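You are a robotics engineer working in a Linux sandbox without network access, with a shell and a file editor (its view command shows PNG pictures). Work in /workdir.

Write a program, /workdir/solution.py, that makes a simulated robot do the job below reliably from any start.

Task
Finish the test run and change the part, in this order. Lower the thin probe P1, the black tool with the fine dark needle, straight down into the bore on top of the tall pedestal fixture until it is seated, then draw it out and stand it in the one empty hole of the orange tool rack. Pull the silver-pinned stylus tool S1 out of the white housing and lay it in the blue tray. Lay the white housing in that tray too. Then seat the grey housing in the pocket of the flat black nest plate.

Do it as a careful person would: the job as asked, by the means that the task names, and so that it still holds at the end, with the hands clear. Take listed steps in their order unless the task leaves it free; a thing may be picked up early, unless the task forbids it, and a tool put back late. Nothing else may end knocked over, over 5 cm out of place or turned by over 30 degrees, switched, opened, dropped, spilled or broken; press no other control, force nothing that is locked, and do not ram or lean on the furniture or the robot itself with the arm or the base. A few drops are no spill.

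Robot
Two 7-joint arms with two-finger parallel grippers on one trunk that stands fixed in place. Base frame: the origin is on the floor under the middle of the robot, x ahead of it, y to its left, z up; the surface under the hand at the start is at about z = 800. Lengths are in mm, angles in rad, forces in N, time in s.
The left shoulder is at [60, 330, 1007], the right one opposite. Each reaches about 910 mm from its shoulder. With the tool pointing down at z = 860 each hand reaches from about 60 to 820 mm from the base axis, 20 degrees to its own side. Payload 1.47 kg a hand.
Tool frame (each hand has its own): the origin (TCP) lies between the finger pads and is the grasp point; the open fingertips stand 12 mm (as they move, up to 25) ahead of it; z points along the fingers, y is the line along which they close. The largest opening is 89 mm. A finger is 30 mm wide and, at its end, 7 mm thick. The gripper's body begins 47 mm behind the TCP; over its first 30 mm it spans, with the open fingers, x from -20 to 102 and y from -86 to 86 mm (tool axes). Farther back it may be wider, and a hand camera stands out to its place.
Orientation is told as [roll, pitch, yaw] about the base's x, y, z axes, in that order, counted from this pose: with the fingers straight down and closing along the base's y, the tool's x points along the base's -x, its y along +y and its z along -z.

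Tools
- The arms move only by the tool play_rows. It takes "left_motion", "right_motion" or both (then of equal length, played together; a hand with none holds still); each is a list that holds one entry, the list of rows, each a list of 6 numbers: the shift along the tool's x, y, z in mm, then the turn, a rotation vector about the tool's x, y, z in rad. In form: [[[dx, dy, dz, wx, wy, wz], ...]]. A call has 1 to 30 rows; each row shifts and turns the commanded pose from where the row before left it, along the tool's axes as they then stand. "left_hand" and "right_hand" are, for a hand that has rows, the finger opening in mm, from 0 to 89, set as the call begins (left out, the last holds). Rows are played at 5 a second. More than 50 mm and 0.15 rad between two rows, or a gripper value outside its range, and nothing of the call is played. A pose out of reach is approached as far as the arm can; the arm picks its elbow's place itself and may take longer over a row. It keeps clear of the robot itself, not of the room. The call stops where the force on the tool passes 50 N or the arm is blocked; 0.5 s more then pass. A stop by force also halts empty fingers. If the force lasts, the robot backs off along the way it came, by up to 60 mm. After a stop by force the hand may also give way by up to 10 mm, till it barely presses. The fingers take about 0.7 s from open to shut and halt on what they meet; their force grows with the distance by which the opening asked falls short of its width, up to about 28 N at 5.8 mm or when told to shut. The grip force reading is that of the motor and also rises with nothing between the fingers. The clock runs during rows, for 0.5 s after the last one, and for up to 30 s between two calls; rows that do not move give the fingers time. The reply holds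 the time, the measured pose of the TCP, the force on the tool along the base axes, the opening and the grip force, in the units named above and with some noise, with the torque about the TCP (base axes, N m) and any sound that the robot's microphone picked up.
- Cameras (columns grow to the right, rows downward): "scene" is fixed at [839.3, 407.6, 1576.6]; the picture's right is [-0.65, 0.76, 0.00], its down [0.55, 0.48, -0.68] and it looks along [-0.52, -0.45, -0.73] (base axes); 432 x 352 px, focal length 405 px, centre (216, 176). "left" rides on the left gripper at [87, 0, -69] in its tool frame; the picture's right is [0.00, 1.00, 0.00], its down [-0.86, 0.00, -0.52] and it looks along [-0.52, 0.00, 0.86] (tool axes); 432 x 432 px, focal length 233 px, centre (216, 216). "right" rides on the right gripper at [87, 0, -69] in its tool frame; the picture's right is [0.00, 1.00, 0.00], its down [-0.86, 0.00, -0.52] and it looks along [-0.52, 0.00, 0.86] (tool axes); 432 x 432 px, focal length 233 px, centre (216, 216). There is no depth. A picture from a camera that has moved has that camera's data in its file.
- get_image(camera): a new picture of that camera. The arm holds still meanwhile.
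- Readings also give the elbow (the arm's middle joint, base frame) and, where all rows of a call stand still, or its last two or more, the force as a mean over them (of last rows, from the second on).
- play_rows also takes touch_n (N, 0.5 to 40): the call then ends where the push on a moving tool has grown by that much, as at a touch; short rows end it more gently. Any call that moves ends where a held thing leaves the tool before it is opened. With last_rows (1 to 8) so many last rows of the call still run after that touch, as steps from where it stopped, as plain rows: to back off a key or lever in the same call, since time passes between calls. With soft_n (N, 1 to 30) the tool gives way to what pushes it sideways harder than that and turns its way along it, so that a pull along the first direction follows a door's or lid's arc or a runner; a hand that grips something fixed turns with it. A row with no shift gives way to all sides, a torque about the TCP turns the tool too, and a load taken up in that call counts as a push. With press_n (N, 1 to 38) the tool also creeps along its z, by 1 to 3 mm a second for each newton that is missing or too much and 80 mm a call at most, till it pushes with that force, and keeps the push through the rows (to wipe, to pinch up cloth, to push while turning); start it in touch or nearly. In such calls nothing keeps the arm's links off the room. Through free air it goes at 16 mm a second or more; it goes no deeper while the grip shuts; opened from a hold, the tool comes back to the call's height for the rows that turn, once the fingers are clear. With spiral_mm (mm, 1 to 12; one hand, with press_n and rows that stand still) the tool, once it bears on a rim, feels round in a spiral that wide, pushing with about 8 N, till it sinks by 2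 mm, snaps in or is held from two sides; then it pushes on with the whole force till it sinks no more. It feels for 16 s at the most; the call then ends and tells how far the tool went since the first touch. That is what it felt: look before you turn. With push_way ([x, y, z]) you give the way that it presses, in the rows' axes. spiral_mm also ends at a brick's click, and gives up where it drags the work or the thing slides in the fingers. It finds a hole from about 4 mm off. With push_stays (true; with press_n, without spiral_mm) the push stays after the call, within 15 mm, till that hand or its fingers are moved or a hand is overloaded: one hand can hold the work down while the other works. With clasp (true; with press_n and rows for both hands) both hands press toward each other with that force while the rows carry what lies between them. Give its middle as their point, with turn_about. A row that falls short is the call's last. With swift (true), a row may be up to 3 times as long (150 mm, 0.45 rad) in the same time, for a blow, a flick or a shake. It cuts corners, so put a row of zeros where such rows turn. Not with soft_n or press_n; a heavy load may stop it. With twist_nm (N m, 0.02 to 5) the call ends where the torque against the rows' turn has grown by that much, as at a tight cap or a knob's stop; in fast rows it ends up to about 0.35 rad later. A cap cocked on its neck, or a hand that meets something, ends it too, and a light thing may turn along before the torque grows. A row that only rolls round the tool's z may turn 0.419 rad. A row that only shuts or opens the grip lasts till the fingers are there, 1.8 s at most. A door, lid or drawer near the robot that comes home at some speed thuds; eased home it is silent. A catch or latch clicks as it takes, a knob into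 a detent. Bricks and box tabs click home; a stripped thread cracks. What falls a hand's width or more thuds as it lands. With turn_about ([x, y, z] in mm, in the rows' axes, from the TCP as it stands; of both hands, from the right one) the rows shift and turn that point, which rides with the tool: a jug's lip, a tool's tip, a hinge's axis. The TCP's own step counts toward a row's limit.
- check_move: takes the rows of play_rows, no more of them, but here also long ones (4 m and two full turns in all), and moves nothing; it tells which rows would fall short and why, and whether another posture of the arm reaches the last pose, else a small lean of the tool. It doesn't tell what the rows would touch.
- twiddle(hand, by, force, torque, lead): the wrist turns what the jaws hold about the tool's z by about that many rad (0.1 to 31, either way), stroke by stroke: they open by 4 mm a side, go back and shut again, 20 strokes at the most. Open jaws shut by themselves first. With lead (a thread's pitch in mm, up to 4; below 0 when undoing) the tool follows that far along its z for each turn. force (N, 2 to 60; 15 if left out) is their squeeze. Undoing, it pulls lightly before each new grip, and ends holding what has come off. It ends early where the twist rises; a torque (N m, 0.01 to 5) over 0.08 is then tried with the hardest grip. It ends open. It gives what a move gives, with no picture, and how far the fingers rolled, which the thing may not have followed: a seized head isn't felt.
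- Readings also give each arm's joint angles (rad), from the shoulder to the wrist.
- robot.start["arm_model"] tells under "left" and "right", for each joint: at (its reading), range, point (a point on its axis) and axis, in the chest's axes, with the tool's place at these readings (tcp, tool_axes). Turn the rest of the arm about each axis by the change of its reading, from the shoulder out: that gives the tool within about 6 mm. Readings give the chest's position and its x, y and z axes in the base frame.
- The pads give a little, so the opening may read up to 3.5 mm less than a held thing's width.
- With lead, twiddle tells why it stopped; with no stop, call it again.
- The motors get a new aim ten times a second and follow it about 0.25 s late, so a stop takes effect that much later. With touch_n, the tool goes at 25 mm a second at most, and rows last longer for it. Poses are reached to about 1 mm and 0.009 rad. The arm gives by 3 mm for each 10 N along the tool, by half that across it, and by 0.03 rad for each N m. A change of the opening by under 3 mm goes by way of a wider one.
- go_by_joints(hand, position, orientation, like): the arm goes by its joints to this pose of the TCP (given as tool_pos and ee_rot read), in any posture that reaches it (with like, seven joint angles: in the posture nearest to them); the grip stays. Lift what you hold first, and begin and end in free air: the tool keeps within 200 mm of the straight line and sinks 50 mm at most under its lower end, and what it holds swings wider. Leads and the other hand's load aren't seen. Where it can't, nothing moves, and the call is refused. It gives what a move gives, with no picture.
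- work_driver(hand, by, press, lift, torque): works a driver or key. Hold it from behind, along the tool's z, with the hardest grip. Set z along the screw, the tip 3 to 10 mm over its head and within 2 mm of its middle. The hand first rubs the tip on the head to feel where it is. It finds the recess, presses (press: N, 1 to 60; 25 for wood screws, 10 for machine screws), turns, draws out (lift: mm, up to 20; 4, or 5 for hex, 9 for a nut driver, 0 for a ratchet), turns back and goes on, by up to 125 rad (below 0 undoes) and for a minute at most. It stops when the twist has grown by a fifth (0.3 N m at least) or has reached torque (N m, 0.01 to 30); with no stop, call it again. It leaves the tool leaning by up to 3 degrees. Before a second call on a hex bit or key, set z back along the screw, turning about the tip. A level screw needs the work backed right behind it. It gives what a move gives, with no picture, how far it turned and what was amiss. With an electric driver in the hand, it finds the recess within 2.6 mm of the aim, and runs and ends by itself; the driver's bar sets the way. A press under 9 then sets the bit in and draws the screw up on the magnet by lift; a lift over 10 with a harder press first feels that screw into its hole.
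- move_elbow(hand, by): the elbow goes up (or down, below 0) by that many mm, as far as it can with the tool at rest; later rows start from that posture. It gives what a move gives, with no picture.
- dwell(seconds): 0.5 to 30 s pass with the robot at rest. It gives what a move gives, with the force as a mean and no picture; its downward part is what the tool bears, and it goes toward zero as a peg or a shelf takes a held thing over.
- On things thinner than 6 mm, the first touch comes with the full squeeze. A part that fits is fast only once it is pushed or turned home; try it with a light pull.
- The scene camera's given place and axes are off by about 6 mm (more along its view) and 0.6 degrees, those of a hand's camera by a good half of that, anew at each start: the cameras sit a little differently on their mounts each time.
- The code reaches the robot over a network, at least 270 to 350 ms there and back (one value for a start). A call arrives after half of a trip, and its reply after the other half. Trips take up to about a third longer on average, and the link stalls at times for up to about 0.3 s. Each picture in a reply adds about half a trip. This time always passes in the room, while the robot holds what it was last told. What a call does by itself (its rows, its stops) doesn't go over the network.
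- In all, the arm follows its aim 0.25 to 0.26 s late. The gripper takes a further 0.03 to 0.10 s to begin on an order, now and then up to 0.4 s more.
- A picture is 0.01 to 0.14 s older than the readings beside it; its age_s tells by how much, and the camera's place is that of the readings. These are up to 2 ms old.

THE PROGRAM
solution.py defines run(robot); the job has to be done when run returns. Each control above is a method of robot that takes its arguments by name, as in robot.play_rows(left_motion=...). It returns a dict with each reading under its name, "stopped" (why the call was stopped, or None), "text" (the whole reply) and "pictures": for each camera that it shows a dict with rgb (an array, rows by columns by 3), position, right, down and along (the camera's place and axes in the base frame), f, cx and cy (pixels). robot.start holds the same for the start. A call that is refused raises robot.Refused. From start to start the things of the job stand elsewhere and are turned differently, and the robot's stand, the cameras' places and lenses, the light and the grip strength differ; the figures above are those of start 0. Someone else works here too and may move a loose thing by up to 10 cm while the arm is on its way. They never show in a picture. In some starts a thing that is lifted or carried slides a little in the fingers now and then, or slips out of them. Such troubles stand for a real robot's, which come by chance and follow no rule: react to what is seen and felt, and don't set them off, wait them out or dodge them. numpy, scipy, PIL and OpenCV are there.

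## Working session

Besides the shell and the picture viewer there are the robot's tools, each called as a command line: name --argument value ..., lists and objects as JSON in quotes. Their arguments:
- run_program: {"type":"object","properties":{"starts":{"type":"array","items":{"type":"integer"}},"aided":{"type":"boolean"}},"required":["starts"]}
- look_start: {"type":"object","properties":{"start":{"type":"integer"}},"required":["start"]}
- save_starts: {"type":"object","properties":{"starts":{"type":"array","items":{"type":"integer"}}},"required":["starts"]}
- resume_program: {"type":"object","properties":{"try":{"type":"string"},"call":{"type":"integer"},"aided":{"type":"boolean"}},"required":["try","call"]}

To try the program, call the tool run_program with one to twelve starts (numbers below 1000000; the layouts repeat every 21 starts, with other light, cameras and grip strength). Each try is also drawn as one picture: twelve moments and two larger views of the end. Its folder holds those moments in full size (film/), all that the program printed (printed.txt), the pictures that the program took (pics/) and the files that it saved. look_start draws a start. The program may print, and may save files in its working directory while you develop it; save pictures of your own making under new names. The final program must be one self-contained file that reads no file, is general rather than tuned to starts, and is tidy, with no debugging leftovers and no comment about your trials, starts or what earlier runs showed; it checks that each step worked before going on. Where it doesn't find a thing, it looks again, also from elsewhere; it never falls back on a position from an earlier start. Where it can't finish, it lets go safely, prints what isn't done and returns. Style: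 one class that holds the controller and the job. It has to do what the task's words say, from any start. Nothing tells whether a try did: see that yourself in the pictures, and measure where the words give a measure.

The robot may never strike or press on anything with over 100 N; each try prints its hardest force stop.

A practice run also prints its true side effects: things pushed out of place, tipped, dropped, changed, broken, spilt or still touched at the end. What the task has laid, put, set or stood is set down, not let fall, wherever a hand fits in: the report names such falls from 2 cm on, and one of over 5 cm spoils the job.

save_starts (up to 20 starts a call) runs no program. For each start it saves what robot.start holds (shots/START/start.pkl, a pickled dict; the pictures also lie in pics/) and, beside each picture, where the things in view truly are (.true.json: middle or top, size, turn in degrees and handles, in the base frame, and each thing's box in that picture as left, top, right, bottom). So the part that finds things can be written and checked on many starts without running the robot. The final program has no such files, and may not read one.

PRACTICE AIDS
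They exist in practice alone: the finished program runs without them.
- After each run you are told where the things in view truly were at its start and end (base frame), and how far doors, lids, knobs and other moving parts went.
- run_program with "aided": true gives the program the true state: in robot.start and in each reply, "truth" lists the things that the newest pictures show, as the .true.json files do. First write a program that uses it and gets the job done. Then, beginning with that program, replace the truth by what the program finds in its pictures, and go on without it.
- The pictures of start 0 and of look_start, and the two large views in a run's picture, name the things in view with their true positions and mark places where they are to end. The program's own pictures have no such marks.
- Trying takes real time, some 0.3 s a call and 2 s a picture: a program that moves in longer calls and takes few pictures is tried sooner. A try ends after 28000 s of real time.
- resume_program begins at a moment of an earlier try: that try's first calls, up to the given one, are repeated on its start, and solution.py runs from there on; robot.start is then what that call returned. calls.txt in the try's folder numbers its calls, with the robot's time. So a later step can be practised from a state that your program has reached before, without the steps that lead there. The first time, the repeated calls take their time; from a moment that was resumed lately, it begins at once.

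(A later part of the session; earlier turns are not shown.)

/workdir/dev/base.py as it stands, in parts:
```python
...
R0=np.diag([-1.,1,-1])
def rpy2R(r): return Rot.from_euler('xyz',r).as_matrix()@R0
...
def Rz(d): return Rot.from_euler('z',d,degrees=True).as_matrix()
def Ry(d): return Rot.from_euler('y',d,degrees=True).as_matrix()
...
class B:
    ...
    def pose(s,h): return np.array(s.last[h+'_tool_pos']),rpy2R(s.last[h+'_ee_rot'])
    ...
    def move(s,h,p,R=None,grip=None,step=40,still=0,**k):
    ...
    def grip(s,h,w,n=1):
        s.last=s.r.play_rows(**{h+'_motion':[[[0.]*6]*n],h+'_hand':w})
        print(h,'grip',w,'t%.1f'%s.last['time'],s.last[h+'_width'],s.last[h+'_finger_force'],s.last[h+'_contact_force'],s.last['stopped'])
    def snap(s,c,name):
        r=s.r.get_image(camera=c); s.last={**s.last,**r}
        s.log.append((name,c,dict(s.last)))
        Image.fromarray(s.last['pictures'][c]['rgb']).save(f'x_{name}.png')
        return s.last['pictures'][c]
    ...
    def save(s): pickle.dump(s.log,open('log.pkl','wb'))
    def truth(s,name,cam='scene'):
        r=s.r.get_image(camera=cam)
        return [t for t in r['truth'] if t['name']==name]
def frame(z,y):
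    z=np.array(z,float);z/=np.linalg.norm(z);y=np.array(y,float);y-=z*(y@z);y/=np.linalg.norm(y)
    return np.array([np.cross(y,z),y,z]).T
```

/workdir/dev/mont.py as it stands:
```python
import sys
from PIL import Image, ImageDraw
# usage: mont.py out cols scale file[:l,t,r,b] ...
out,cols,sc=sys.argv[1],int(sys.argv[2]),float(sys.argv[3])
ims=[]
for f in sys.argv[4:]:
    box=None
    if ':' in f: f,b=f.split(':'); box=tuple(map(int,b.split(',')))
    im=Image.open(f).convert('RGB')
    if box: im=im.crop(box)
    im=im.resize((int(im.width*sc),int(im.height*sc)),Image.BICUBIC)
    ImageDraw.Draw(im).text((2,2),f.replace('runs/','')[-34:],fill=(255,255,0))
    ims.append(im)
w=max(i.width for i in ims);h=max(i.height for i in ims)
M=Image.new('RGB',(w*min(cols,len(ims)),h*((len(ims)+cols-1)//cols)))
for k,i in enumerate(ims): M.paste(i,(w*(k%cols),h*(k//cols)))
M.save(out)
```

```bash
cd /workdir; python3 - <<'E'
s=open('dev/base.py').read()
s=s.replace("def frame(z,y):",'''    def go(s,h,p,R,grip=None,still=1):
        p0,Ra=s.pose(h); p=np.array(p,float)
        (s0,t0),(s1,t1)=split(Ra),split(R)
        d=(t1-t0+np.pi)%(2*np.pi)-np.pi
        for dt in (d,d-np.sign(d)*2*np.pi):
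            n=int(max(1,np.ceil(np.linalg.norm(p-p0)/45),np.ceil(np.hypot(dt,np.linalg.norm(s1-s0))/0.125)))
            def mk(n):
                P=[(p0+(p-p0)*k/n,join(s0+(s1-s0)*k/n,t0+dt*k/n)) for k in range(n+1)]
                return [list(map(float,np.r_[a[1].T@(b[0]-a[0]),Rot.from_matrix(a[1].T@b[1]).as_rotvec()])) for a,b in zip(P,P[1:])]
            rows=mk(n)
            while max(np.linalg.norm(r[3:]) for r in rows)>0.148: n+=1; rows=mk(n)
            txt=s.r.check_move(**{h+'_motion':[mk(min(n,12))]})['text']
            if txt.startswith('every'): break
            print('  check',np.round(np.degrees(dt)),txt[:200])
        else: return False
        rows+=[[0.]*6]*still
        for i in range(0,len(rows),30):
            s.last=s.r.play_rows(**{h+'_motion':[rows[i:i+30]]},**({} if grip is None else {h+'_hand':grip}))
            if s.last['stopped']: print('STOP',s.last['stopped']); break
        q,Q=s.pose(h)
        print(h,'go t%.1f'%s.last['time'],'err',np.round(q-p,1),np.round(Rot.from_matrix(Q@R.T).as_rotvec(),3),'q',np.round(s.last[h+'_joint angles'],2))
        return True
    def look(s,h,target,R,dist,name,row=170,col=216):
        t,C=s.mount[h]
        d=C@np.array([(col-216)/233,(row-216)/233,1]); d/=np.linalg.norm(d)
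        p=np.array(target)-R@(t+d*dist)
        if s.go(h,p,R,still=2): return s.snap(h,name)
def split(R):
    z=R[:,2]; ax=np.cross([0,0,-1],z); n=np.linalg.norm(ax)
    sw=ax/n*np.arctan2(n,-z[2]) if n>1e-9 else np.zeros(3)
    T=Rot.from_rotvec(-sw).as_matrix()@R@R0
    return sw,np.arctan2(T[1,0],T[0,0])
def join(sw,t): return Rot.from_rotvec(sw).as_matrix()@Rz(np.degrees(t))@R0
def frame(z,y):''')
open('dev/base.py','w').write(s)
E
cat dev/base.py > solution.py; cat >> solution.py <<'E'
def run(robot):
    b=B(robot)
    T={t['name']:t for t in robot.start['truth']}
    ring=np.array(T['pedestal fixture bore']['top'])+[0,0,32]
    b.go('right',[330,-380,1080],R0)
    k=0
    for yaw,tilt,dist,row,col in [(10,-10,230,150,216),(10,-20,200,230,120),(10,-20,260,80,330),(90,0,260,150,100),(90,-15,250,200,216),(180,20,190,120,216),(180,30,200,80,100),(180,25,220,200,330),(180,10,300,60,216),(270,-20,260,150,300),(270,-25,220,100,216)]:
        b.look('left',ring,Rz(yaw)@Ry(tilt)@R0,dist,'L%d'%k,row,col);k+=1
    R=Rz(10)@Ry(-15)@R0
    b.go('left',ring+[-30,0,140],R)
    cmd=np.zeros(3);p0=b.pose('left')[0]
    for d,n in [((0,0,0),3),((0,0,-20),4),((0,0,0),5),((0,0,-5),2),((1,0,0),1),((1,0,0),1),((0,1,0),1),((0,1,0),1),((0,-1,0),1),((0,-1,0),1),((0,-1,0),1),((-1,0,0),1),((-1,0,0),1),((0,0,-5),3),((0,0,-10),5),((0,0,-20),10),((0,0,10),5),((0,0,20),5),((0,10,0),2),((0,-10,0),2)]:
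        Q=b.pose('left')[1]
        b.last=robot.play_rows(left_motion=[[list(map(float,np.r_[Q.T@d/n,0,0,0]))]*n]); cmd+=d
        print(d,'err',np.round(b.pose('left')[0]-p0-cmd,1),b.last['left_ee_rot'])
    b.save()
E
```

```text
(no output)
```

run_program --starts '[4]' --aided true

```text
start 4: the program ran to its end; ended at 75 s after 57 calls; force stops 0; side effects: none; picture: runs/007_start4/film.png
truly, at the start (base frame, mm): thin probe tool middle [597.0, -33.0, 810.0], turned -164.0 degrees; pedestal fixture bore top [647.0, 41.0, 850.0], turned -90.0 degrees; left tool rack hole top [400.0, 204.0, 804.0], turned -90.0 degrees; stylus tool middle [689.0, -144.0, 843.0], turned -84.0 degrees; blue parts tray top [400.0, -230.0, 803.0], turned -90.0 degrees; reader housing middle [684.0, -128.0, 814.0], turned -90.0 degrees; reader housing middle [261.0, 45.0, 807.0], turned -135.0 degrees; nest plate pocket top [684.0, -128.0, 807.0], turned -90.0 degrees; stylus tool middle [400.0, 96.0, 838.0], turned -90.0 degrees; thick probe tool middle [400.0, 149.0, 837.0], turned -90.0 degrees; tool rack middle [400.0, 150.0, 820.0], turned -90.0 degrees; parts tray middle [400.0, -230.0, 807.0], turned -90.0 degrees; pedestal fixture middle [647.0, 41.0, 841.0], turned -90.0 degrees; key tool middle [700.0, 244.0, 850.0], turned -90.0 degrees; nest plate middle [684.0, -128.0, 805.0], turned -90.0 degrees
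truly, at the end (base frame, mm): thin probe tool middle [597.0, -33.0, 810.0], turned -164.0 degrees; pedestal fixture bore top [647.0, 41.0, 850.0], turned -90.0 degrees; left tool rack hole top [400.0, 204.0, 804.0], turned -90.0 degrees; stylus tool middle [689.0, -144.0, 843.0], turned -84.0 degrees; blue parts tray top [400.0, -230.0, 803.0], turned -90.0 degrees; reader housing middle [684.0, -128.0, 814.0], turned -90.0 degrees; reader housing middle [261.0, 45.0, 807.0], turned -135.0 degrees; nest plate pocket top [684.0, -128.0, 807.0], turned -90.0 degrees; pedestal fixture middle [647.0, 41.0, 841.0], turned -90.0 degrees; stylus tool middle [400.0, 96.0, 838.0], turned -90.0 degrees; nest plate middle [684.0, -128.0, 805.0], turned -90.0 degrees; thick probe tool middle [400.0, 149.0, 837.0], turned -90.0 degrees; tool rack middle [400.0, 150.0, 820.0], turned -90.0 degrees; parts tray middle [400.0, -230.0, 807.0], turned -90.0 degrees; memory card middle [268.0, -640.0, 820.0], turned -90.0 degrees; memory card middle [240.0, -640.0, 820.0], turned -90.0 degrees
 0.002 -0.004] q [ 0.62  0.23 -0.13  1.54  0.03  1.37 -1.08]
  check 0.0 left hand would fall short: row 3, 4 (row 3: the arm is stretched; short by 10.0 mm and 0.017 rad; no clear posture reaches the last pose from here; it does with the tool turned by [0.0, -0.506, -0.14
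  check -360.0 left hand would fall short: row 5, 6, 7, 8, 9, 10, 11, 12 (row 5: joint 7 at its end (1 is at the shoulder); short by 2.0 mm and 0.087 rad; no clear posture reaches the last pose from here; it does wi
left go t18.8 err [ 1.1 -0.5  0.2] [-0.005  0.002 -0.002] q [ 0.89  0.14 -0.32  1.96 -0.2   0.76  0.7 ]
left go t21.7 err [-1.4  0.3  2.2] [ 0.004 -0.     0.002] q [ 1.05  0.2  -0.3   2.02 -0.54  0.61  1.17]
left go t25.0 err [-0.  -2.2 -2.2] [-0.003 -0.009  0.   ] q [ 0.75  0.1  -0.38  2.05 -0.22  0.59  0.54]
left go t28.1 err [0.3 0.3 1.7] [0.003 0.002 0.001] q [ 0.85  0.07 -0.25  1.64 -0.09  1.3   0.62]
left go t32.9 err [ 0.4  1.  -1.9] [-0.002 -0.     0.002] q [ 0.74  0.2  -0.45  1.65  0.44  1.23  1.74]
left go t35.8 err [-0.5 -0.7  2.3] [-0.001  0.005 -0.   ] q [ 0.58  0.55 -0.4   1.18  0.64  1.39  1.71]
  check 100.0 left hand would fall short: row 12 (row 12: joint 7 at its end (1 is at the shoulder); short by 3.0 mm and 0.122 rad; another posture of the arm reaches the last pose)
left go t46.5 err [-0.6  1.2 -4.3] [-0.002 -0.002  0.001] q [ 0.45  0.36  0.1   1.49 -0.23  1.1  -2.34]
(0, 0, 0) err [0.1 0.  0.5] [-0.002, -0.263, 0.178]
(0, 0, -20) err [-0.1  0.8  1.7] [-0.002, -0.263, 0.178]
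(0, 0, 0) err [-0.1  0.5  1.5] [-0.002, -0.263, 0.178]
(0, 0, -5) err [1.  1.5 1.2] [-0.002, -0.263, 0.178]
(1, 0, 0) err [0.5 0.4 1.8] [-0.002, -0.263, 0.178]
(1, 0, 0) err [-0.3 -0.3  1.6] [-0.002, -0.263, 0.178]
(0, 1, 0) err [-0.7 -0.1  2.1] [-0.002, -0.263, 0.178]
(0, 1, 0) err [-0.7 -1.2  1.9] [-0.002, -0.263, 0.178]
(0, -1, 0) err [-0.7 -0.2  1.9] [-0.002, -0.263, 0.178]
(0, -1, 0) err [-0.7  0.8  1.9] [-0.002, -0.263, 0.178]
(0, -1, 0) err [-0.1 -0.3  1.7] [-0.002, -0.263, 0.178]
(-1, 0, 0) err [ 0.1 -0.4  1.8] [-0.002, -0.263, 0.178]
(-1, 0, 0) err [-0.3  0.   1.7] [-0.002, -0.263, 0.178]
(0, 0, -5) err [ 0.5 -0.3  1.1] [-0.002, -0.263, 0.178]
(0, 0, -10) err [ 0.4 -0.5  0.9] [-0.002, -0.263, 0.178]
(0, 0, -20) err [1.3 0.  1.2] [-0.002, -0.263, 0.178]
(0, 0, 10) err [-0.5  0.3  2.1] [-0.002, -0.263, 0.178]
(0, 0, 20) err [-0.4  0.   2.7] [-0.004, -0.263, 0.178]
(0, 10, 0) err [-0.3  0.6  1.8] [-0.002, -0.263, 0.178]
(0, -10, 0) err [ 0.7 -0.5  2.6] [-0.002, -0.263, 0.178]
```

```bash
cd /workdir/dev; cat > calib.py <<'E'
from base import *
import cv2,sys
from scipy.optimize import least_squares
np.set_printoptions(suppress=True,precision=2,linewidth=200)
def cam(k): return k['position'],np.array([k['right'],k['down'],k['along']]).T
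def proj(k,P,e=None):
    t,C=cam(k);f=k['f']
    if e is not None: t=t+C@e[:3];C=C@Rot.from_rotvec(e[3:6]).as_matrix();f=f*(1+e[6])
    v=(np.array(P)-t)@C;u=v[...,:2]/v[...,2:]
    if e is not None: u=u*(1+e[7]*(u**2).sum(-1,keepdims=True))
    return u*f+215.5
def rect(k,P,half,res):
    g=np.arange(-half,half+1e-6,res);X,Y=np.meshgrid(g,g)
    uv=proj(k,np.dstack([X,Y,0*X])+P).astype(np.float32)
    return cv2.remap(k['rgb'],uv[...,0],uv[...,1],cv2.INTER_CUBIC),g
if __name__=='__main__':
  L=pickle.load(open(sys.argv[1],'rb'));P=np.array(eval(sys.argv[2]),float)
  obs=[];ims=[]
  for n,c,d in L:
    k=d['pictures'][c];im,g=rect(k,P,16,.2);f=im.astype(np.float32)
    red=np.clip(f[...,0]-f[...,1],0,None)
    X,Y=np.meshgrid(g[40:-40],g[40:-40]);r=np.hypot(X,Y);ker=np.exp(-((r-5.2)/1.0)**2).astype(np.float32)
    s=cv2.filter2D(red,-1,ker-ker.mean());j,i=np.unravel_index(s.argmax(),s.shape)
    obs.append((k,proj(k,P+[g[i],g[j],0])));im=im.copy();cv2.drawMarker(im,(int(i),int(j)),(0,255,0),0,5);ims.append(im)
  Image.fromarray(np.hstack(ims)).save('v.png')
  for nn in (6,7,8):
    def res(x): return np.concatenate([proj(k,x[:3],np.r_[x[3:],np.zeros(8-nn)])-o for k,o in obs])
    r=least_squares(res,np.r_[P,np.zeros(nn)])
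    print(r.x[:6],r.x[6:]*1000,'rms',np.sqrt((r.fun**2).mean()));print(r.fun)
E
python3 calib.py ../runs/007_start4/log.pkl "[647,41,882]"
```

```text
[646.16  41.1  881.5   -2.49   0.26  -0.68] [-1.87 -2.79 -2.77] rms 0.08173518744075585
[-0.01  0.05  0.01 -0.03  0.    0.04 -0.17 -0.    0.11 -0.05  0.14  0.11 -0.06 -0.06 -0.14 -0.09  0.07  0.03]
[646.18  41.09 881.45  -2.49   0.12  -0.28] [-2.43 -2.85 -2.69 -2.09] rms 0.08075014504448642
[-0.03  0.07  0.01 -0.03  0.03  0.04 -0.15 -0.    0.09 -0.05  0.14  0.11 -0.05 -0.06 -0.15 -0.1   0.09  0.02]
[646.18  41.09 881.48  -2.5    0.01  -0.14] [-3.03 -2.74 -2.79 -2.5  -1.94] rms 0.07966363950486728
[-0.02  0.05 -0.    0.    0.03  0.03 -0.15 -0.03  0.09 -0.04  0.12  0.11 -0.05 -0.05 -0.16 -0.09  0.09  0.02]
```

View /workdir/dev/v.png

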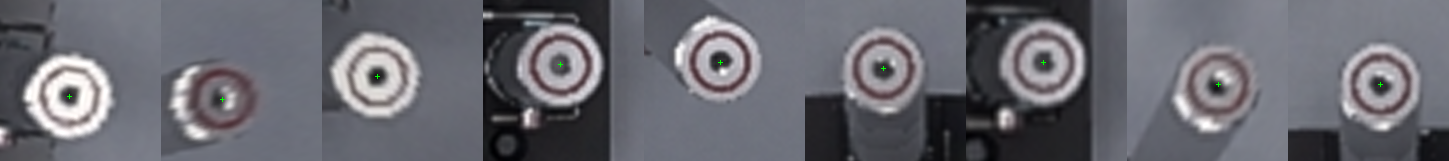

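```bash
cd /workdir/dev; python3 - <<'E'
from calib import *
for run,h in (('007_start4','left'),('006_start0','right'),('004_start0','right')):
  L=[(d,d['pictures'][c]) for n,c,d in pickle.load(open(f'../runs/{run}/log.pkl','rb')) if c==h]
  N=np.array([[0,1,0],[-.8562,0,-.5166],[-.5166,0,.8562]]).T
  def res(x):
    o=[]
    for d,k in L:
        t,C=cam(k);R=C@N.T@Rot.from_rotvec(x[6:9]/1000).as_matrix()
        o+=[t-R@x[:3]+x[3:6]-d[h+'_tool_pos'],200*Rot.from_matrix(rpy2R(np.array(d[h+'_ee_rot'])).T@Rot.from_rotvec(x[9:]/1000).as_matrix()@R).as_rotvec()]
    return np.concatenate(o)
  r=least_squares(res,np.r_[87,0,-69,np.zeros(9)]);print(r.x);print(np.abs(r.fun.reshape(-1,6)).max(0))
# probe geometry from the top view
L=pickle.load(open('../runs/006_start0/log.pkl','rb'))
ims=[]
for n,c,d in L[:4]:
    k=d['pictures'][c]
    a=np.array([np.cos(np.radians(106)),np.sin(np.radians(106)),0]);cc=np.array([-a[1],a[0],0])
    S,Cc=np.meshgrid(np.arange(-45,45,.125),np.arange(-30,30,.125))
    uv=proj(k,S[...,None]*a+Cc[...,None]*cc+[597,17,810]).astype(np.float32)
    im=cv2.remap(k['rgb'],uv[...,0],uv[...,1],cv2.INTER_CUBIC)
    im=(255*(im/255.)**.6).astype(np.uint8)
    for i in range(0,720,40): im[::8,i]=(0,255,0)
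    for i in range(0,480,40): im[i,::8]=(0,255,0)
    ims.append(im)
Image.fromarray(np.hstack([ims[0],ims[3]])).save('v.png')
E
cd ..; cat dev/base.py > solution.py; cat >> solution.py <<'E'
def tr(b,c):
    t=b.truth('thin probe tool',c)
    print('   probe',[(x['centre'],x['yaw'],x['tilt']) for x in t]); return t[0] if t else None
def run(robot):
    b=B(robot)
    b.go('left',[350,330,1100],Rz(30)@R0)
    for i in range(2):
        t=tr(b,'scene')
        c=np.array(t['centre']); a=np.radians(t['yaw']-90); n=np.array([np.cos(a),np.sin(a),0])
        R=frame([0,0,-1],np.cross([0,0,-1],n)); g=c-n*20
        b.go('right',g+[0,0,80],R,grip=56)
    b.move('right',g+[0,0,25],R,still=1)
    b.move('right',g+[0,0,14],R,still=1,step=3,touch_n=5)
    b.grip('right',0)
    b.move('right',g+[0,0,100],R)
    a=Rz(-50)@[1,0,0]; H=np.array([530,-30,990])
    R=frame([0,0,-1],np.cross([0,0,-1],a))
    b.go('right',H,R); b.move('right',H,R); t=tr(b,'right')
    mid=np.array(t['centre'])
    back=mid-a*32
    Rt=frame(a,[0,0,1])@Ry(-15)
    print(Rt.T@a)
    p=back+a*19-Rt[:,2]*24
    b.go('left',p-a*120,Rt,grip=32)
    b.go('left',p-a*50,Rt); b.snap('left','l1'); b.snap('right','r1')
    print(robot.check_move(left_motion=[b.rows('left',p,Rt,step=5)])['text'])
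    b.move('left',p-a*25,Rt,step=10)
    b.move('left',p,Rt,step=5,touch_n=4); b.snap('right','r2'); b.snap('scene','s2')
    b.grip('left',0); tr(b,'right'); print(b.last['right_contact_force'])
    b.grip('right',56); b.snap('right','r3'); tr(b,'right')
    b.move('right',H+[0,0,60],R); b.snap('right','r4'); b.snap('left','l4')
    b.save()
E
```

```text
[ 86.72  -0.11 -69.04   0.54   0.24   0.66   0.31   0.26   0.21   0.03   1.3    0.09]
[0.4  0.36 0.46 0.26 0.17 0.22]
[ 86.34  -4.97 -58.     0.32  -0.99 -12.36  -0.25   0.21  61.51  -1.41   0.15  59.75]
[0.09 0.23 0.19 0.13 0.12 0.19]
[  93.53   33.13  -60.17    0.02   31.79   -0.46   -1.55  107.56    0.06   -2.25 -107.37   -2.07]
[0.39 0.23 0.27 0.19 0.43 0.14]
```

View /workdir/dev/v.png

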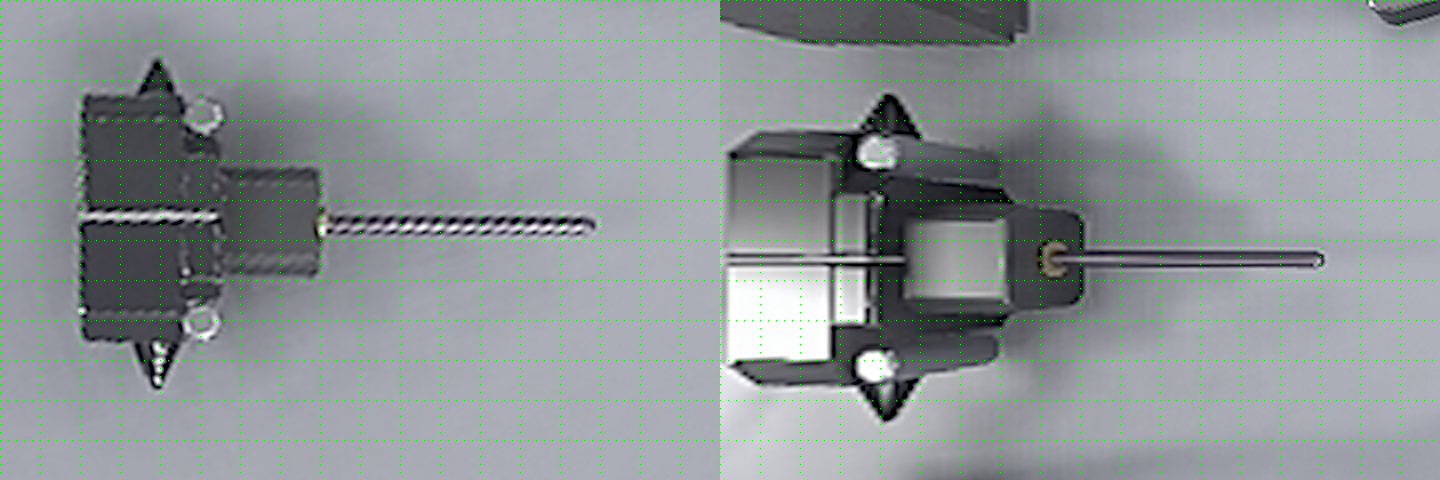

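run_program --starts '[5]' --aided true

```text
start 5: the program ran to its end; ended at 46 s after 35 calls; force stops 0; side effects: probe is still touched; picture: runs/008_start5/film.png
truly, at the start (base frame, mm): thin probe tool middle [647.0, -33.0, 810.0], turned -164.0 degrees; pedestal fixture bore top [697.0, 41.0, 850.0], turned -90.0 degrees; left tool rack hole top [450.0, 204.0, 804.0], turned -90.0 degrees; stylus tool middle [739.0, -144.0, 843.0], turned -84.0 degrees; blue parts tray top [450.0, -230.0, 803.0], turned -90.0 degrees; reader housing middle [734.0, -128.0, 814.0], turned -90.0 degrees; reader housing middle [259.0, -182.0, 807.0], turned 9.0 degrees; nest plate pocket top [734.0, -128.0, 807.0], turned -90.0 degrees; stylus tool middle [450.0, 96.0, 838.0], turned -90.0 degrees; thick probe tool middle [450.0, 149.0, 837.0], turned -90.0 degrees; tool rack middle [450.0, 150.0, 820.0], turned -90.0 degrees; parts tray middle [450.0, -230.0, 807.0], turned -90.0 degrees; pedestal fixture middle [697.0, 41.0, 841.0], turned -90.0 degrees
truly, at the end (base frame, mm): thin probe tool middle [544.0, -44.0, 976.0], turned 40.0 degrees; pedestal fixture bore top [697.0, 41.0, 850.0], turned -90.0 degrees; left tool rack hole top [450.0, 204.0, 804.0], turned -90.0 degrees; stylus tool middle [739.0, -144.0, 843.0], turned -84.0 degrees; blue parts tray top [450.0, -230.0, 803.0], turned -90.0 degrees; reader housing middle [734.0, -128.0, 814.0], turned -90.0 degrees; reader housing middle [259.0, -182.0, 807.0], turned 9.0 degrees; nest plate pocket top [734.0, -128.0, 807.0], turned -90.0 degrees; stylus tool middle [450.0, 96.0, 838.0], turned -90.0 degrees; thick probe tool middle [450.0, 149.0, 837.0], turned -90.0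 degrees; pedestal fixture middle [697.0, 41.0, 841.0], turned -90.0 degrees; tool rack middle [450.0, 150.0, 820.0], turned -90.0 degrees; parts tray middle [450.0, -230.0, 807.0], turned -90.0 degrees; nest plate middle [734.0, -128.0, 805.0], turned -90.0 degrees; key tool middle [750.0, 244.0, 850.0], turned -90.0 degrees; rotary fixture middle [750.0, 234.0, 820.0], turned -90.0 degrees
left go t2.3 err [ 1.3 -0.2  2.2] [0.004 0.    0.002] q [ 0.61 -0.7  -0.39  2.2  -0.25  1.6  -2.32]
   probe [([647.0, -33.0, 810.0], -164.0, 90)]
right go t6.5 err [-1.6  1.1 -1.2] [-0.003  0.004 -0.   ] q [ 0.79  0.79 -0.56  1.23  0.41  1.24 -1.62]
   probe [([647.0, -33.0, 810.0], -164.0, 90)]
right go t8.6 err [ 0.8 -0.7  0.3] [-0.001 -0.005 -0.   ] q [ 0.79  0.78 -0.56  1.23  0.41  1.23 -1.62]
right t10.1 err [ 0.6  1.8 -1.3] rot [ 0.005  0.001 -0.   ] F [-0.1, -0.2, -1.3] w 55.9 0.0
right t11.9 err [-0.4 -1.2  2.3] rot [-0.004 -0.001  0.002] F [0.4, 0.5, 0.3] w 55.9 0.1
right grip 0 t13.7 41.3 27.7 [-0.2, 0.9, 0.3] None
right t15.3 err [ 0.7  1.7 -0.2] rot [ 0.005  0.001 -0.   ] F [-0.1, -0.1, -0.3] w 41.3 27.6
right go t21.1 err [ 0.3 -2.  -0.5] [0.    0.    0.001] q [ 1.5   0.59 -1.24  1.59  0.57  1.37  1.07]
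right t22.2 err [-0.5  0.2  0.4] rot [0.    0.    0.001] F [0.4, -0.1, 0.2] w 41.3 28.1
   probe [([543.0, -46.0, 974.0], 40.0, 90)]
[0.25881905 0.         0.96592583]
left go t29.8 err [-0.5 -0.8 -1.1] [-0.001  0.002  0.   ] q [ 1.15 -0.17 -0.98  2.72  2.07  1.18 -1.2 ]
left go t31.7 err [-0.1 -1.7 -0.8] [-0.001  0.002 -0.002] q [ 1.22  0.11 -0.91  2.54  2.26  1.27 -1.11]
every row is in reach
left t34.8 err [-0.3  2.7 -0.3] rot [-0.001  0.002 -0.002] F [0.4, -0.3, -0.5] w 31.7 0.0
left t36.9 err [ 0.4 -1.3  2.2] rot [ 0.001 -0.007 -0.002] F [-2.3, -0.6, -0.2] w 31.7 0.0
left grip 0 t40.0 20.2 28.4 [-2.8, -2.0, 1.3] None
   probe [([543.0, -45.0, 976.0], 40.0, 90)]
[2.8, 1.5, 0.7]
right grip 56 t41.9 56.1 0.1 [-0.4, -0.2, -0.7] None
   probe [([544.0, -44.0, 976.0], 40.0, 91)]
right t44.4 err [0.4 0.8 0.6] rot [-0.    -0.003 -0.002] F [-0.5, -0.5, 0.0] w 56.1 0.0
```

```bash
cd /workdir; d=runs/008_start5; python3 dev/mont.py dev/v.png 3 1.1 $d/x_{l1,r1,r2,s2,r4,l4}.png
```

```text
(no output)
```

View /workdir/dev/v.png

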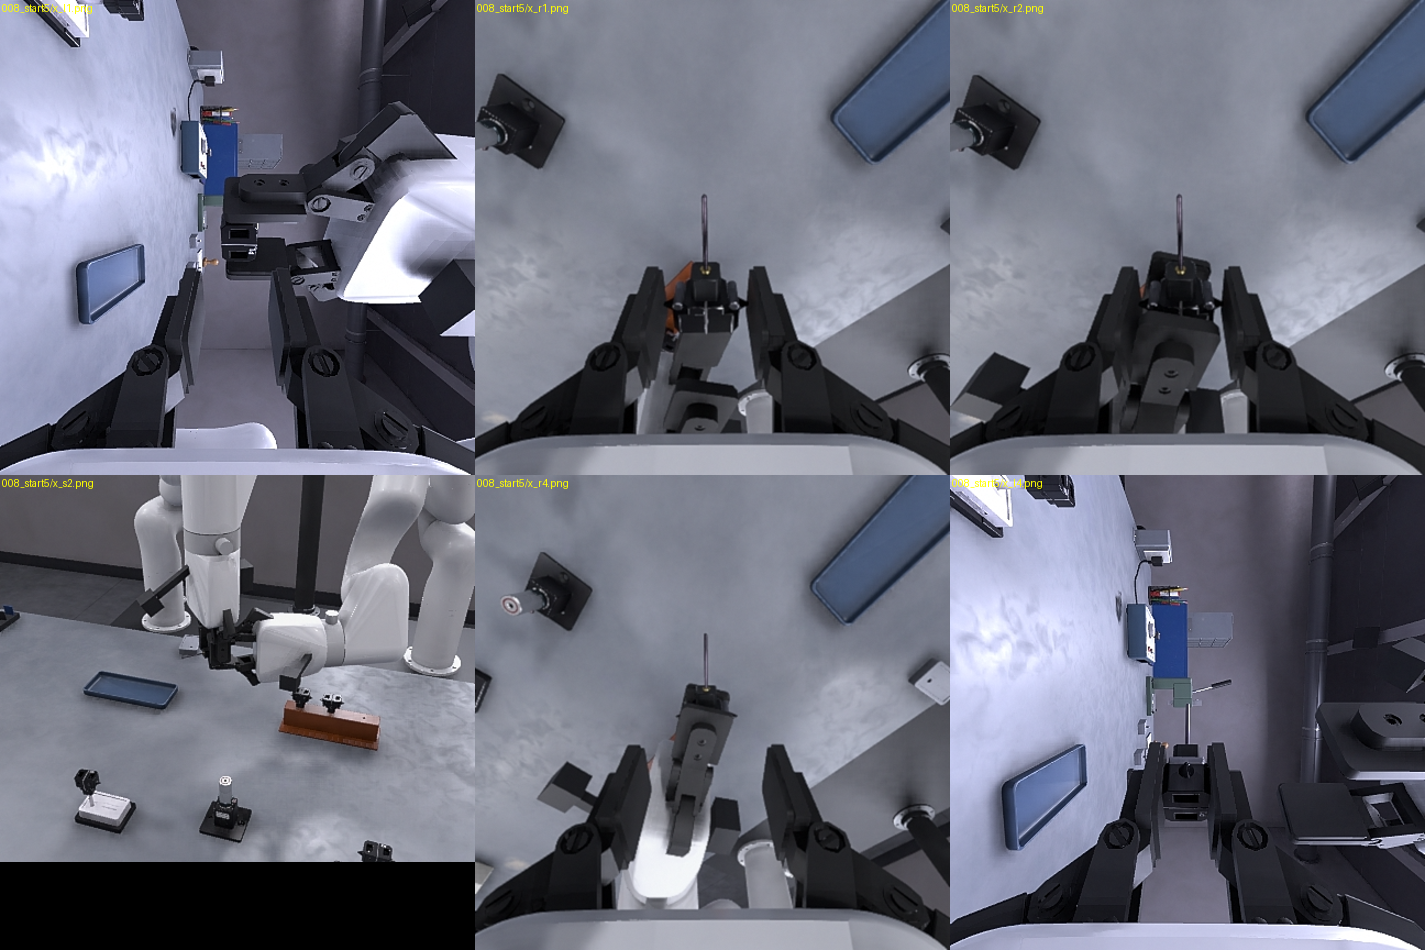

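```bash
cd /workdir; cat >> dev/base.py <<'E'
def tr(b,c,name='thin probe tool'):
    t=b.truth(name,c)
    print('   ',name,[(x['centre'],x['yaw'],x['tilt'],x['foot_top_z']) for x in t]); return t[0] if t else None
def side(az,el,off=15):
    v=Rz(az)@Ry(el)@[1,0,0]; x=Rz(az-90)@[1,0,0]
    return np.array([x,np.cross(v,x),v]).T@Ry(off)
E
cat dev/base.py > solution.py; cat >> solution.py <<'E'
def run(robot):
    robot.start.update(robot.dwell(seconds=0.5))
    b=B(robot)
    t=tr(b,'right'); p,R=b.pose('left'); a=Rz(-50)@[1,0,0]
    tip=R.T@(np.array(t['centre'])+32*a-p); print('tip',tip)
    b.go('right',[500,-250,1060],Rz(180)@R0,grip=0)
    ring=np.array([697,41,882.])
    R=Rz(10)@Ry(-15)@R0
    b.go('left',ring+[0,0,50]-R@tip,R)
    b.move('left',ring+[0,0,14]-R@tip,R,step=10)
    b.look('right',ring+[0,0,15],side(95,35),165,'o1',row=150); b.snap('left','h1'); b.snap('scene','s1')
    b.move('left',ring+[0,0,4]-R@tip,R,step=3)
    b.move('left',ring+[0,0,2]-R@tip,R,step=3)
    for z in (-4,-15,-28,-36):
        r=b.move('left',ring+[0,0,z]-R@tip,R,step=1,touch_n=4); tr(b,'right')
    print(r['text'][:300])
    b.snap('right','o2')
    b.move('left',b.pose('left')[0]+[0,0,60],R,step=5)
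    b.go('right',[450,-150,1060],Rz(180)@R0)
    hole=np.array([450,204,840.])
    R=Rz(135)@Ry(-15)@R0
    b.go('left',hole+[0,0,80]-R@tip,R)
    b.move('left',hole+[0,0,20]-R@tip,R,step=10)
    b.look('right',hole+[0,0,20],side(45,40,-15)@Rz(180),165,'o3',row=150); b.snap('left','h3'); b.snap('scene','s3')
    b.move('left',hole+[0,0,4]-R@tip,R,step=3)
    b.move('left',hole+[0,0,2]-R@tip,R,step=3)
    for z in (-4,-15,-28,-38):
        r=b.move('left',hole+[0,0,z]-R@tip,R,step=1,touch_n=4); tr(b,'right')
    b.save()
E
```

```text
(no output)
```

resume_program --try "runs/008_start5" --call 35 --aided true

```text
start 5: the program ran to its end; ended at 123 s after 48 calls; force stops 0; side effects: probe is still touched; picture: runs/009_start5/film.png
truly, at the start (base frame, mm): thin probe tool middle [647.0, -33.0, 810.0], turned -164.0 degrees; pedestal fixture bore top [697.0, 41.0, 850.0], turned -90.0 degrees; left tool rack hole top [450.0, 204.0, 804.0], turned -90.0 degrees; stylus tool middle [739.0, -144.0, 843.0], turned -84.0 degrees; blue parts tray top [450.0, -230.0, 803.0], turned -90.0 degrees; reader housing middle [734.0, -128.0, 814.0], turned -90.0 degrees; reader housing middle [259.0, -182.0, 807.0], turned 9.0 degrees; nest plate pocket top [734.0, -128.0, 807.0], turned -90.0 degrees; stylus tool middle [450.0, 96.0, 838.0], turned -90.0 degrees; thick probe tool middle [450.0, 149.0, 837.0], turned -90.0 degrees; tool rack middle [450.0, 150.0, 820.0], turned -90.0 degrees; parts tray middle [450.0, -230.0, 807.0], turned -90.0 degrees; pedestal fixture middle [697.0, 41.0, 841.0], turned -90.0 degrees
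truly, at the end (base frame, mm): thin probe tool middle [450.0, 204.0, 837.0], turned -45.0 degrees; pedestal fixture bore top [698.0, 41.0, 850.0], turned -90.0 degrees; left tool rack hole top [449.0, 204.0, 804.0], turned -90.0 degrees; stylus tool middle [739.0, -144.0, 843.0], turned -84.0 degrees; blue parts tray top [450.0, -230.0, 803.0], turned -90.0 degrees; reader housing middle [734.0, -128.0, 814.0], turned -90.0 degrees; reader housing middle [259.0, -182.0, 807.0], turned 9.0 degrees; nest plate pocket top [734.0, -128.0, 807.0], turned -90.0 degrees; stylus tool middle [450.0, 96.0, 838.0], turned -90.0 degrees; thick probe tool middle [450.0, 150.0, 837.0], turned -90.0 degrees; tool rack middle [450.0, 150.0, 820.0], turned -90.0 degrees; pedestal fixture middle [698.0, 41.0, 841.0], turned -90.0 degrees; key tool middle [750.0, 244.0, 850.0], turned -90.0 degrees; rotary fixture middle [750.0, 234.0, 820.0], turned -90.0 degrees; parts tray middle [450.0, -230.0, 807.0], turned -90.0 degrees; nest plate middle [734.0, -128.0, 805.0], turned -90.0 degrees
truly, parts that move: slotted core turns from 0 (shut) to 90 (open) degrees: 0 at the start, 0 to 0 on the way, 0 at the end
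r [0.4 0.1 0. ] rot [ 0.001 -0.003  0.003] F [-0.3, 0.0, -0.3] w 20.2 28.0
left t72.0 err [-0.3 -0.3  0.8] rot [-0.001  0.004 -0.002] F [0.1, -0.2, -0.8] w 20.2 27.8
    thin probe tool [([697.0, 41.0, 911.0], -170.0, 0, [879.0, 943.0])]
left t75.8 err [-0.8 -0.4 -0.5] rot [-0.001  0.004 -0.002] F [-1.2, -0.1, -0.3] w 20.2 28.1
    thin probe tool [([696.0, 41.0, 899.0], -170.0, 0, [867.0, 931.0])]
left t79.8 err [0.5 0.3 0.3] rot [ 0.001 -0.005 -0.004] F [-0.7, 0.5, 0.3] w 20.2 28.0
    thin probe tool [([698.0, 42.0, 886.0], -170.0, 1, [854.0, 919.0])]
STOP stopped in row 9 (left hand): the force on the tool changed by as much as was asked; the commanded pose now lies on the row's line, as far along as the tool got
left t83.4 err [1.3 0.1 2.6] rot [-0.     0.002  0.006] F [0.0, 0.6, 3.4] w 20.2 27.3
    thin probe tool [([698.0, 42.0, 880.0], -170.0, 0, [848.0, 913.0])]
time: 83.4
left_tool_pos: [693.7, 40.5, 914.9]
left_ee_rot: [0.0, -0.26, 0.181]
left_contact_force: [0.0, 0.6, 3.4]
left_moment: [0.0, 0.02, -0.01]
left_width: 20.2
left_finger_force: 27.3
left_joint angles: [1.07, 0.93, -0.997, 1.258, 0.682, 1.089, -2.824]
left_elbow: [223.8, 129.5, 1159.0]
right_t
left t87.8 err [-1.   0.7 -0.5] rot [-0.     0.002 -0.002] F [0.2, 0.5, 0.2] w 20.2 27.7
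right go t90.9 err [0.2 3.8 2.3] [0.003 0.002 0.   ] q [ 2.24  0.46 -2.05  1.92  0.41  1.45  0.09]
left go t96.0 err [-1.3 -0.1 -2.4] [ 0.    -0.003 -0.001] q [ 1.73  0.89 -1.8   1.92  0.64  1.65 -1.04]
left t98.0 err [0.8 0.1 1.4] rot [ 0.    -0.003 -0.001] F [0.3, 0.1, 0.2] w 20.2 27.9
right go t104.2 err [-0.2 -4.6 -3.3] [-0.003  0.001  0.   ] q [ 2.89 -0.58 -1.94  2.35  0.47 -0.35 -2.37]
left t108.3 err [ 0.2 -0.2  0.6] rot [ 0.    -0.003 -0.001] F [0.2, 1.0, 0.0] w 20.2 27.7
left t109.4 err [0.  0.4 0.3] rot [-0.003  0.006 -0.001] F [0.3, 0.2, -1.2] w 20.2 27.6
left t111.7 err [ 0.8 -1.5 -1.8] rot [ 0.    -0.003  0.008] F [0.0, -0.3, -0.5] w 20.2 27.6
    thin probe tool [([450.0, 203.0, 866.0], -45.0, 0, [834.0, 898.0])]
left t115.1 err [-0.2  0.6  0.8] rot [ 0.    -0.003  0.   ] F [-0.6, -0.4, 0.9] w 20.2 27.3
    thin probe tool [([450.0, 204.0, 858.0], -45.0, 0, [826.0, 890.0])]
left t119.3 err [ 0.   0.1 -0.4] rot [ 0.005  0.008 -0.002] F [0.0, -0.3, 0.0] w 20.2 27.5
    thin probe tool [([449.0, 204.0, 844.0], -45.0, 1, [812.0, 877.0])]
left t122.8 err [0.6 0.  2.9] rot [-0.001 -0.004 -0.001] F [-0.4, -0.3, 1.0] w 20.2 28.1
    thin probe tool [([450.0, 204.0, 837.0], -45.0, 0, [805.0, 869.0])]
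```

```bash
cd /workdir; d=runs/009_start5; head -12 $d/printed.txt | cut -c1-200; python3 dev/mont.py dev/v.png 3 1.2 $d/x_{o1,h1,s1,o3,h3,s3}.png
```

```text
    thin probe tool [([544.0, -44.0, 976.0], 40.0, 91, [966.0, 987.0])]
tip [12.6911667  -0.23250899 65.19520391]
right go t51.4 err [ 0.1 -1.4 -1.6] [ 0.003 -0.    -0.   ] q [ 2.1   0.26 -2.06  1.89  0.24  1.38 -0.02]
  check 165.0 left hand would fall short: row 12 (row 12: joint 7 at its end (1 is at the shoulder); short by 11.0 mm and 0.192 rad; another posture of the arm reaches the last pose)
left go t60.1 err [-2.   2.  -0.1] [-0.001  0.005  0.005] q [ 1.02  0.86 -1.01  1.09  0.61  1.27 -2.78]
left t61.9 err [ 0.4 -1.   0.3] rot [ 0.001 -0.003 -0.006] F [0.2, -0.2, 0.0] w 20.2 27.2
right go t65.0 err [-0.9 -0.7  3. ] [0.002 0.002 0.005] q [ 2.49 -0.8  -1.97  1.9   0.39  0.4  -0.1 ]
left t68.7 err [ 0.3 -0.2 -2.2] rot [ 0.    -0.001  0.003] F [-0.9, 0.3, 0.2] w 20.2 27.7
left t69.7 err [0.4 0.1 0. ] rot [ 0.001 -0.003  0.003] F [-0.3, 0.0, -0.3] w 20.2 28.0
left t72.0 err [-0.3 -0.3  0.8] rot [-0.001  0.004 -0.002] F [0.1, -0.2, -0.8] w 20.2 27.8
    thin probe tool [([697.0, 41.0, 911.0], -170.0, 0, [879.0, 943.0])]
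left t75.8 err [-0.8 -0.4 -0.5] rot [-0.001  0.004 -0.002] F [-1.2, -0.1, -0.3] w 20.2 28.1
```

View /workdir/dev/v.png

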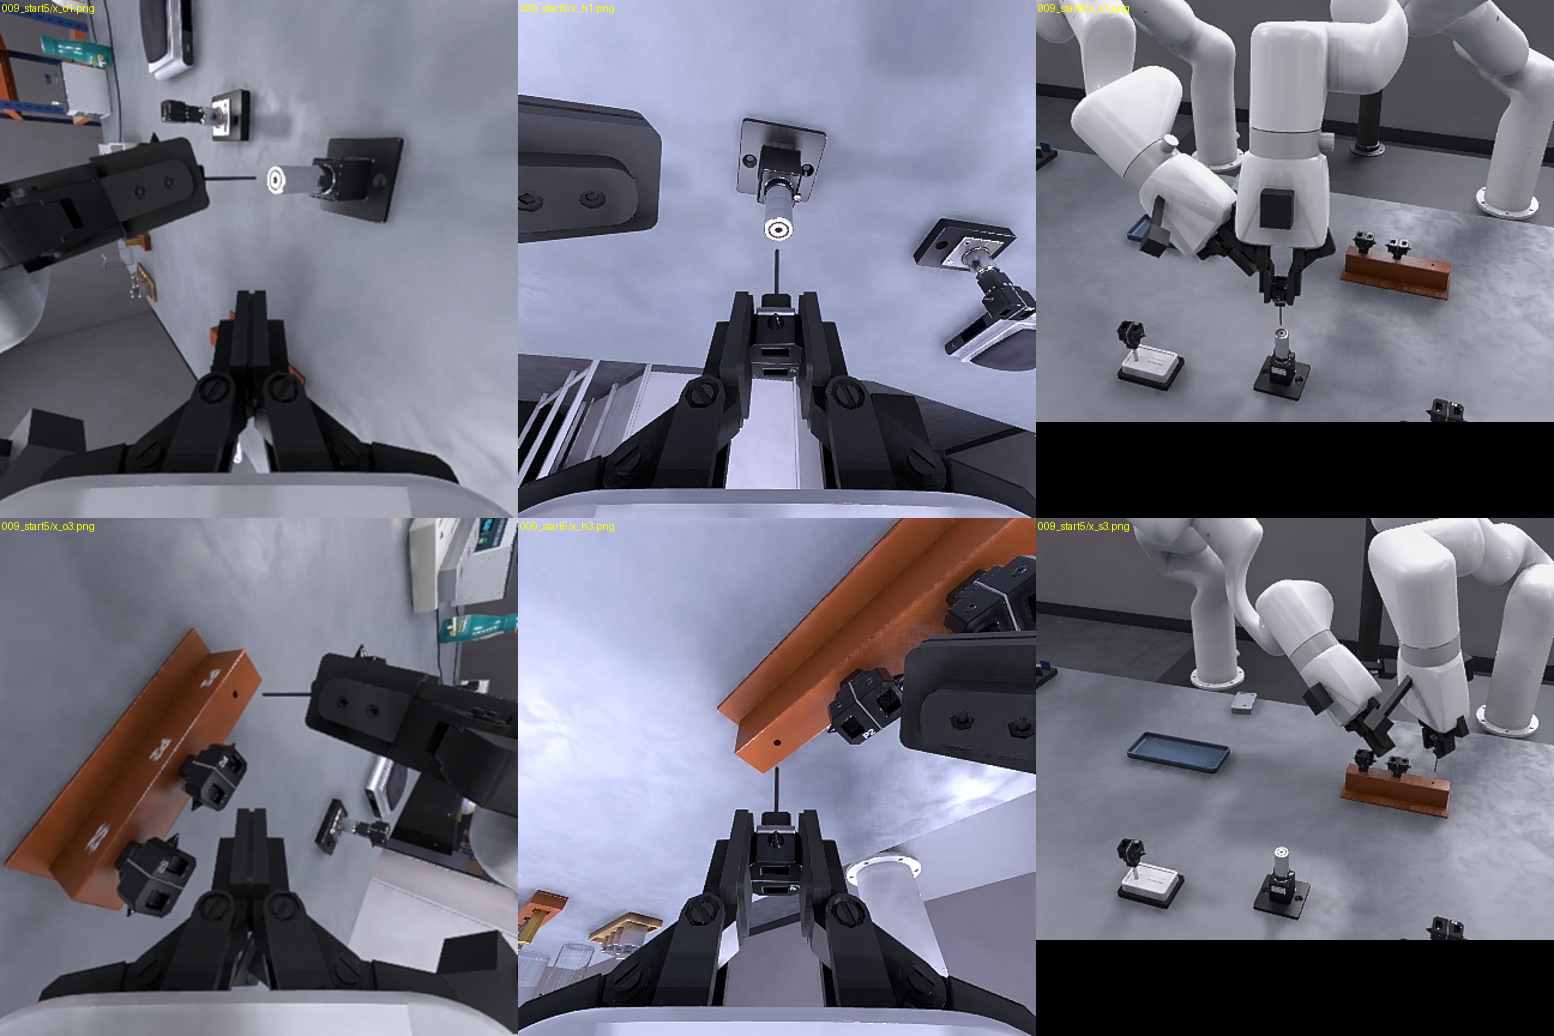

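```bash
cd /workdir; cat dev/base.py > solution.py; cat >> solution.py <<'E'
def run(robot):
    b=B(robot)
    b.go('left',[330,400,1100],Rz(40)@R0)
    nest=np.array([734,-28,807.]); tray=np.array([450,-130,803.])
    piv=np.array([739,-44,869.])
    R=Rz(6)@Ry(-50)@R0; g=np.array([-3,0,14.]); p=piv-R@g
    b.go('right',p-R[:,2]*70,R,grip=56); b.snap('right','s0')
    b.move('right',p-R[:,2]*30,R,step=10); b.snap('right','s1')
    b.move('right',p,R,step=5,touch_n=4); b.move('right',p,R)
    b.grip('right',0); b.snap('right','s2'); tr(b,'right','stylus tool')
    b.move('right',p+[0,0,5],R,step=1)
    b.move('right',p+[0,0,25],R,step=2); tr(b,'right','stylus tool'); tr(b,'right','reader housing')
    b.move('right',p+[0,0,60],R);b.snap('right','s3')
    R=Rz(-90)@Ry(25)@R0
    p=tray+[0,-64,10.5]-R@g
    b.go('right',p+[0,0,80],R); b.move('right',p+[0,0,20],R,step=20)
    b.move('right',p+[0,0,3],R,step=1.5,touch_n=4); tr(b,'right','stylus tool')
    b.move('right',p+[0,0,-3],R,step=1,touch_n=4); tr(b,'right','stylus tool')
    b.grip('right',45); b.move('right',p+[0,0,100],R); tr(b,'right','stylus tool')
    R=Rz(180)@Ry(12)@R0; g=np.array([0,0,19.])
    p=nest+[0,0,8]-R@g
    b.go('right',p+[0,0,70],R,grip=78); b.snap('right','w0')
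    b.move('right',p+[0,0,20],R,step=20);b.move('right',p,R,step=3,touch_n=4);b.snap('right','w1')
    b.grip('right',0); b.move('right',p+[0,0,10],R,step=2);b.move('right',p+[0,0,70],R);b.snap('right','w2')
    p=tray+[0,36,8]-R@g
    b.go('right',p+[0,0,70],R); b.move('right',p+[0,0,15],R,step=20);b.move('right',p+[0,0,-4],R,step=1.5,touch_n=4)
    b.grip('right',68); b.move('right',p+[0,0,100],R); b.snap('right','w3')
    for i in range(2):
        t=[t for t in b.truth('reader housing') if t['foot_top_z'][0]<801][0]
        yaw=(t['yaw']+90-90)%180+90
        R=Rz(yaw)@Ry(12)@R0; p=np.r_[t['centre'][:2],808]-R@g
        b.go('right',p+[0,0,70],R,grip=80)
    b.snap('right','g0')
    b.move('right',p+[0,0,20],R,step=20);b.move('right',p,R,step=3,touch_n=4)
    b.grip('right',0);b.snap('right','g1');b.move('right',p+[0,0,100],R)
    R=Rz(180)@Ry(12)@R0;p=nest+[0,0,8]-R@g
    b.go('right',p+[0,0,100],R); b.move('right',p+[-30,0,40],R);b.snap('right','g2')
    b.move('right',p+[0,0,8],R,step=10);b.move('right',p+[0,0,6],R,step=10);b.snap('right','g3')
    b.move('right',p+[0,0,-4],R,step=1,touch_n=5); tr(b,'right','reader housing')
    b.grip('right',75);b.move('right',p+[0,0,70],R);b.snap('right','g4'); tr(b,'right','reader housing')
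    b.save()
E
```

```text
(no output)
```

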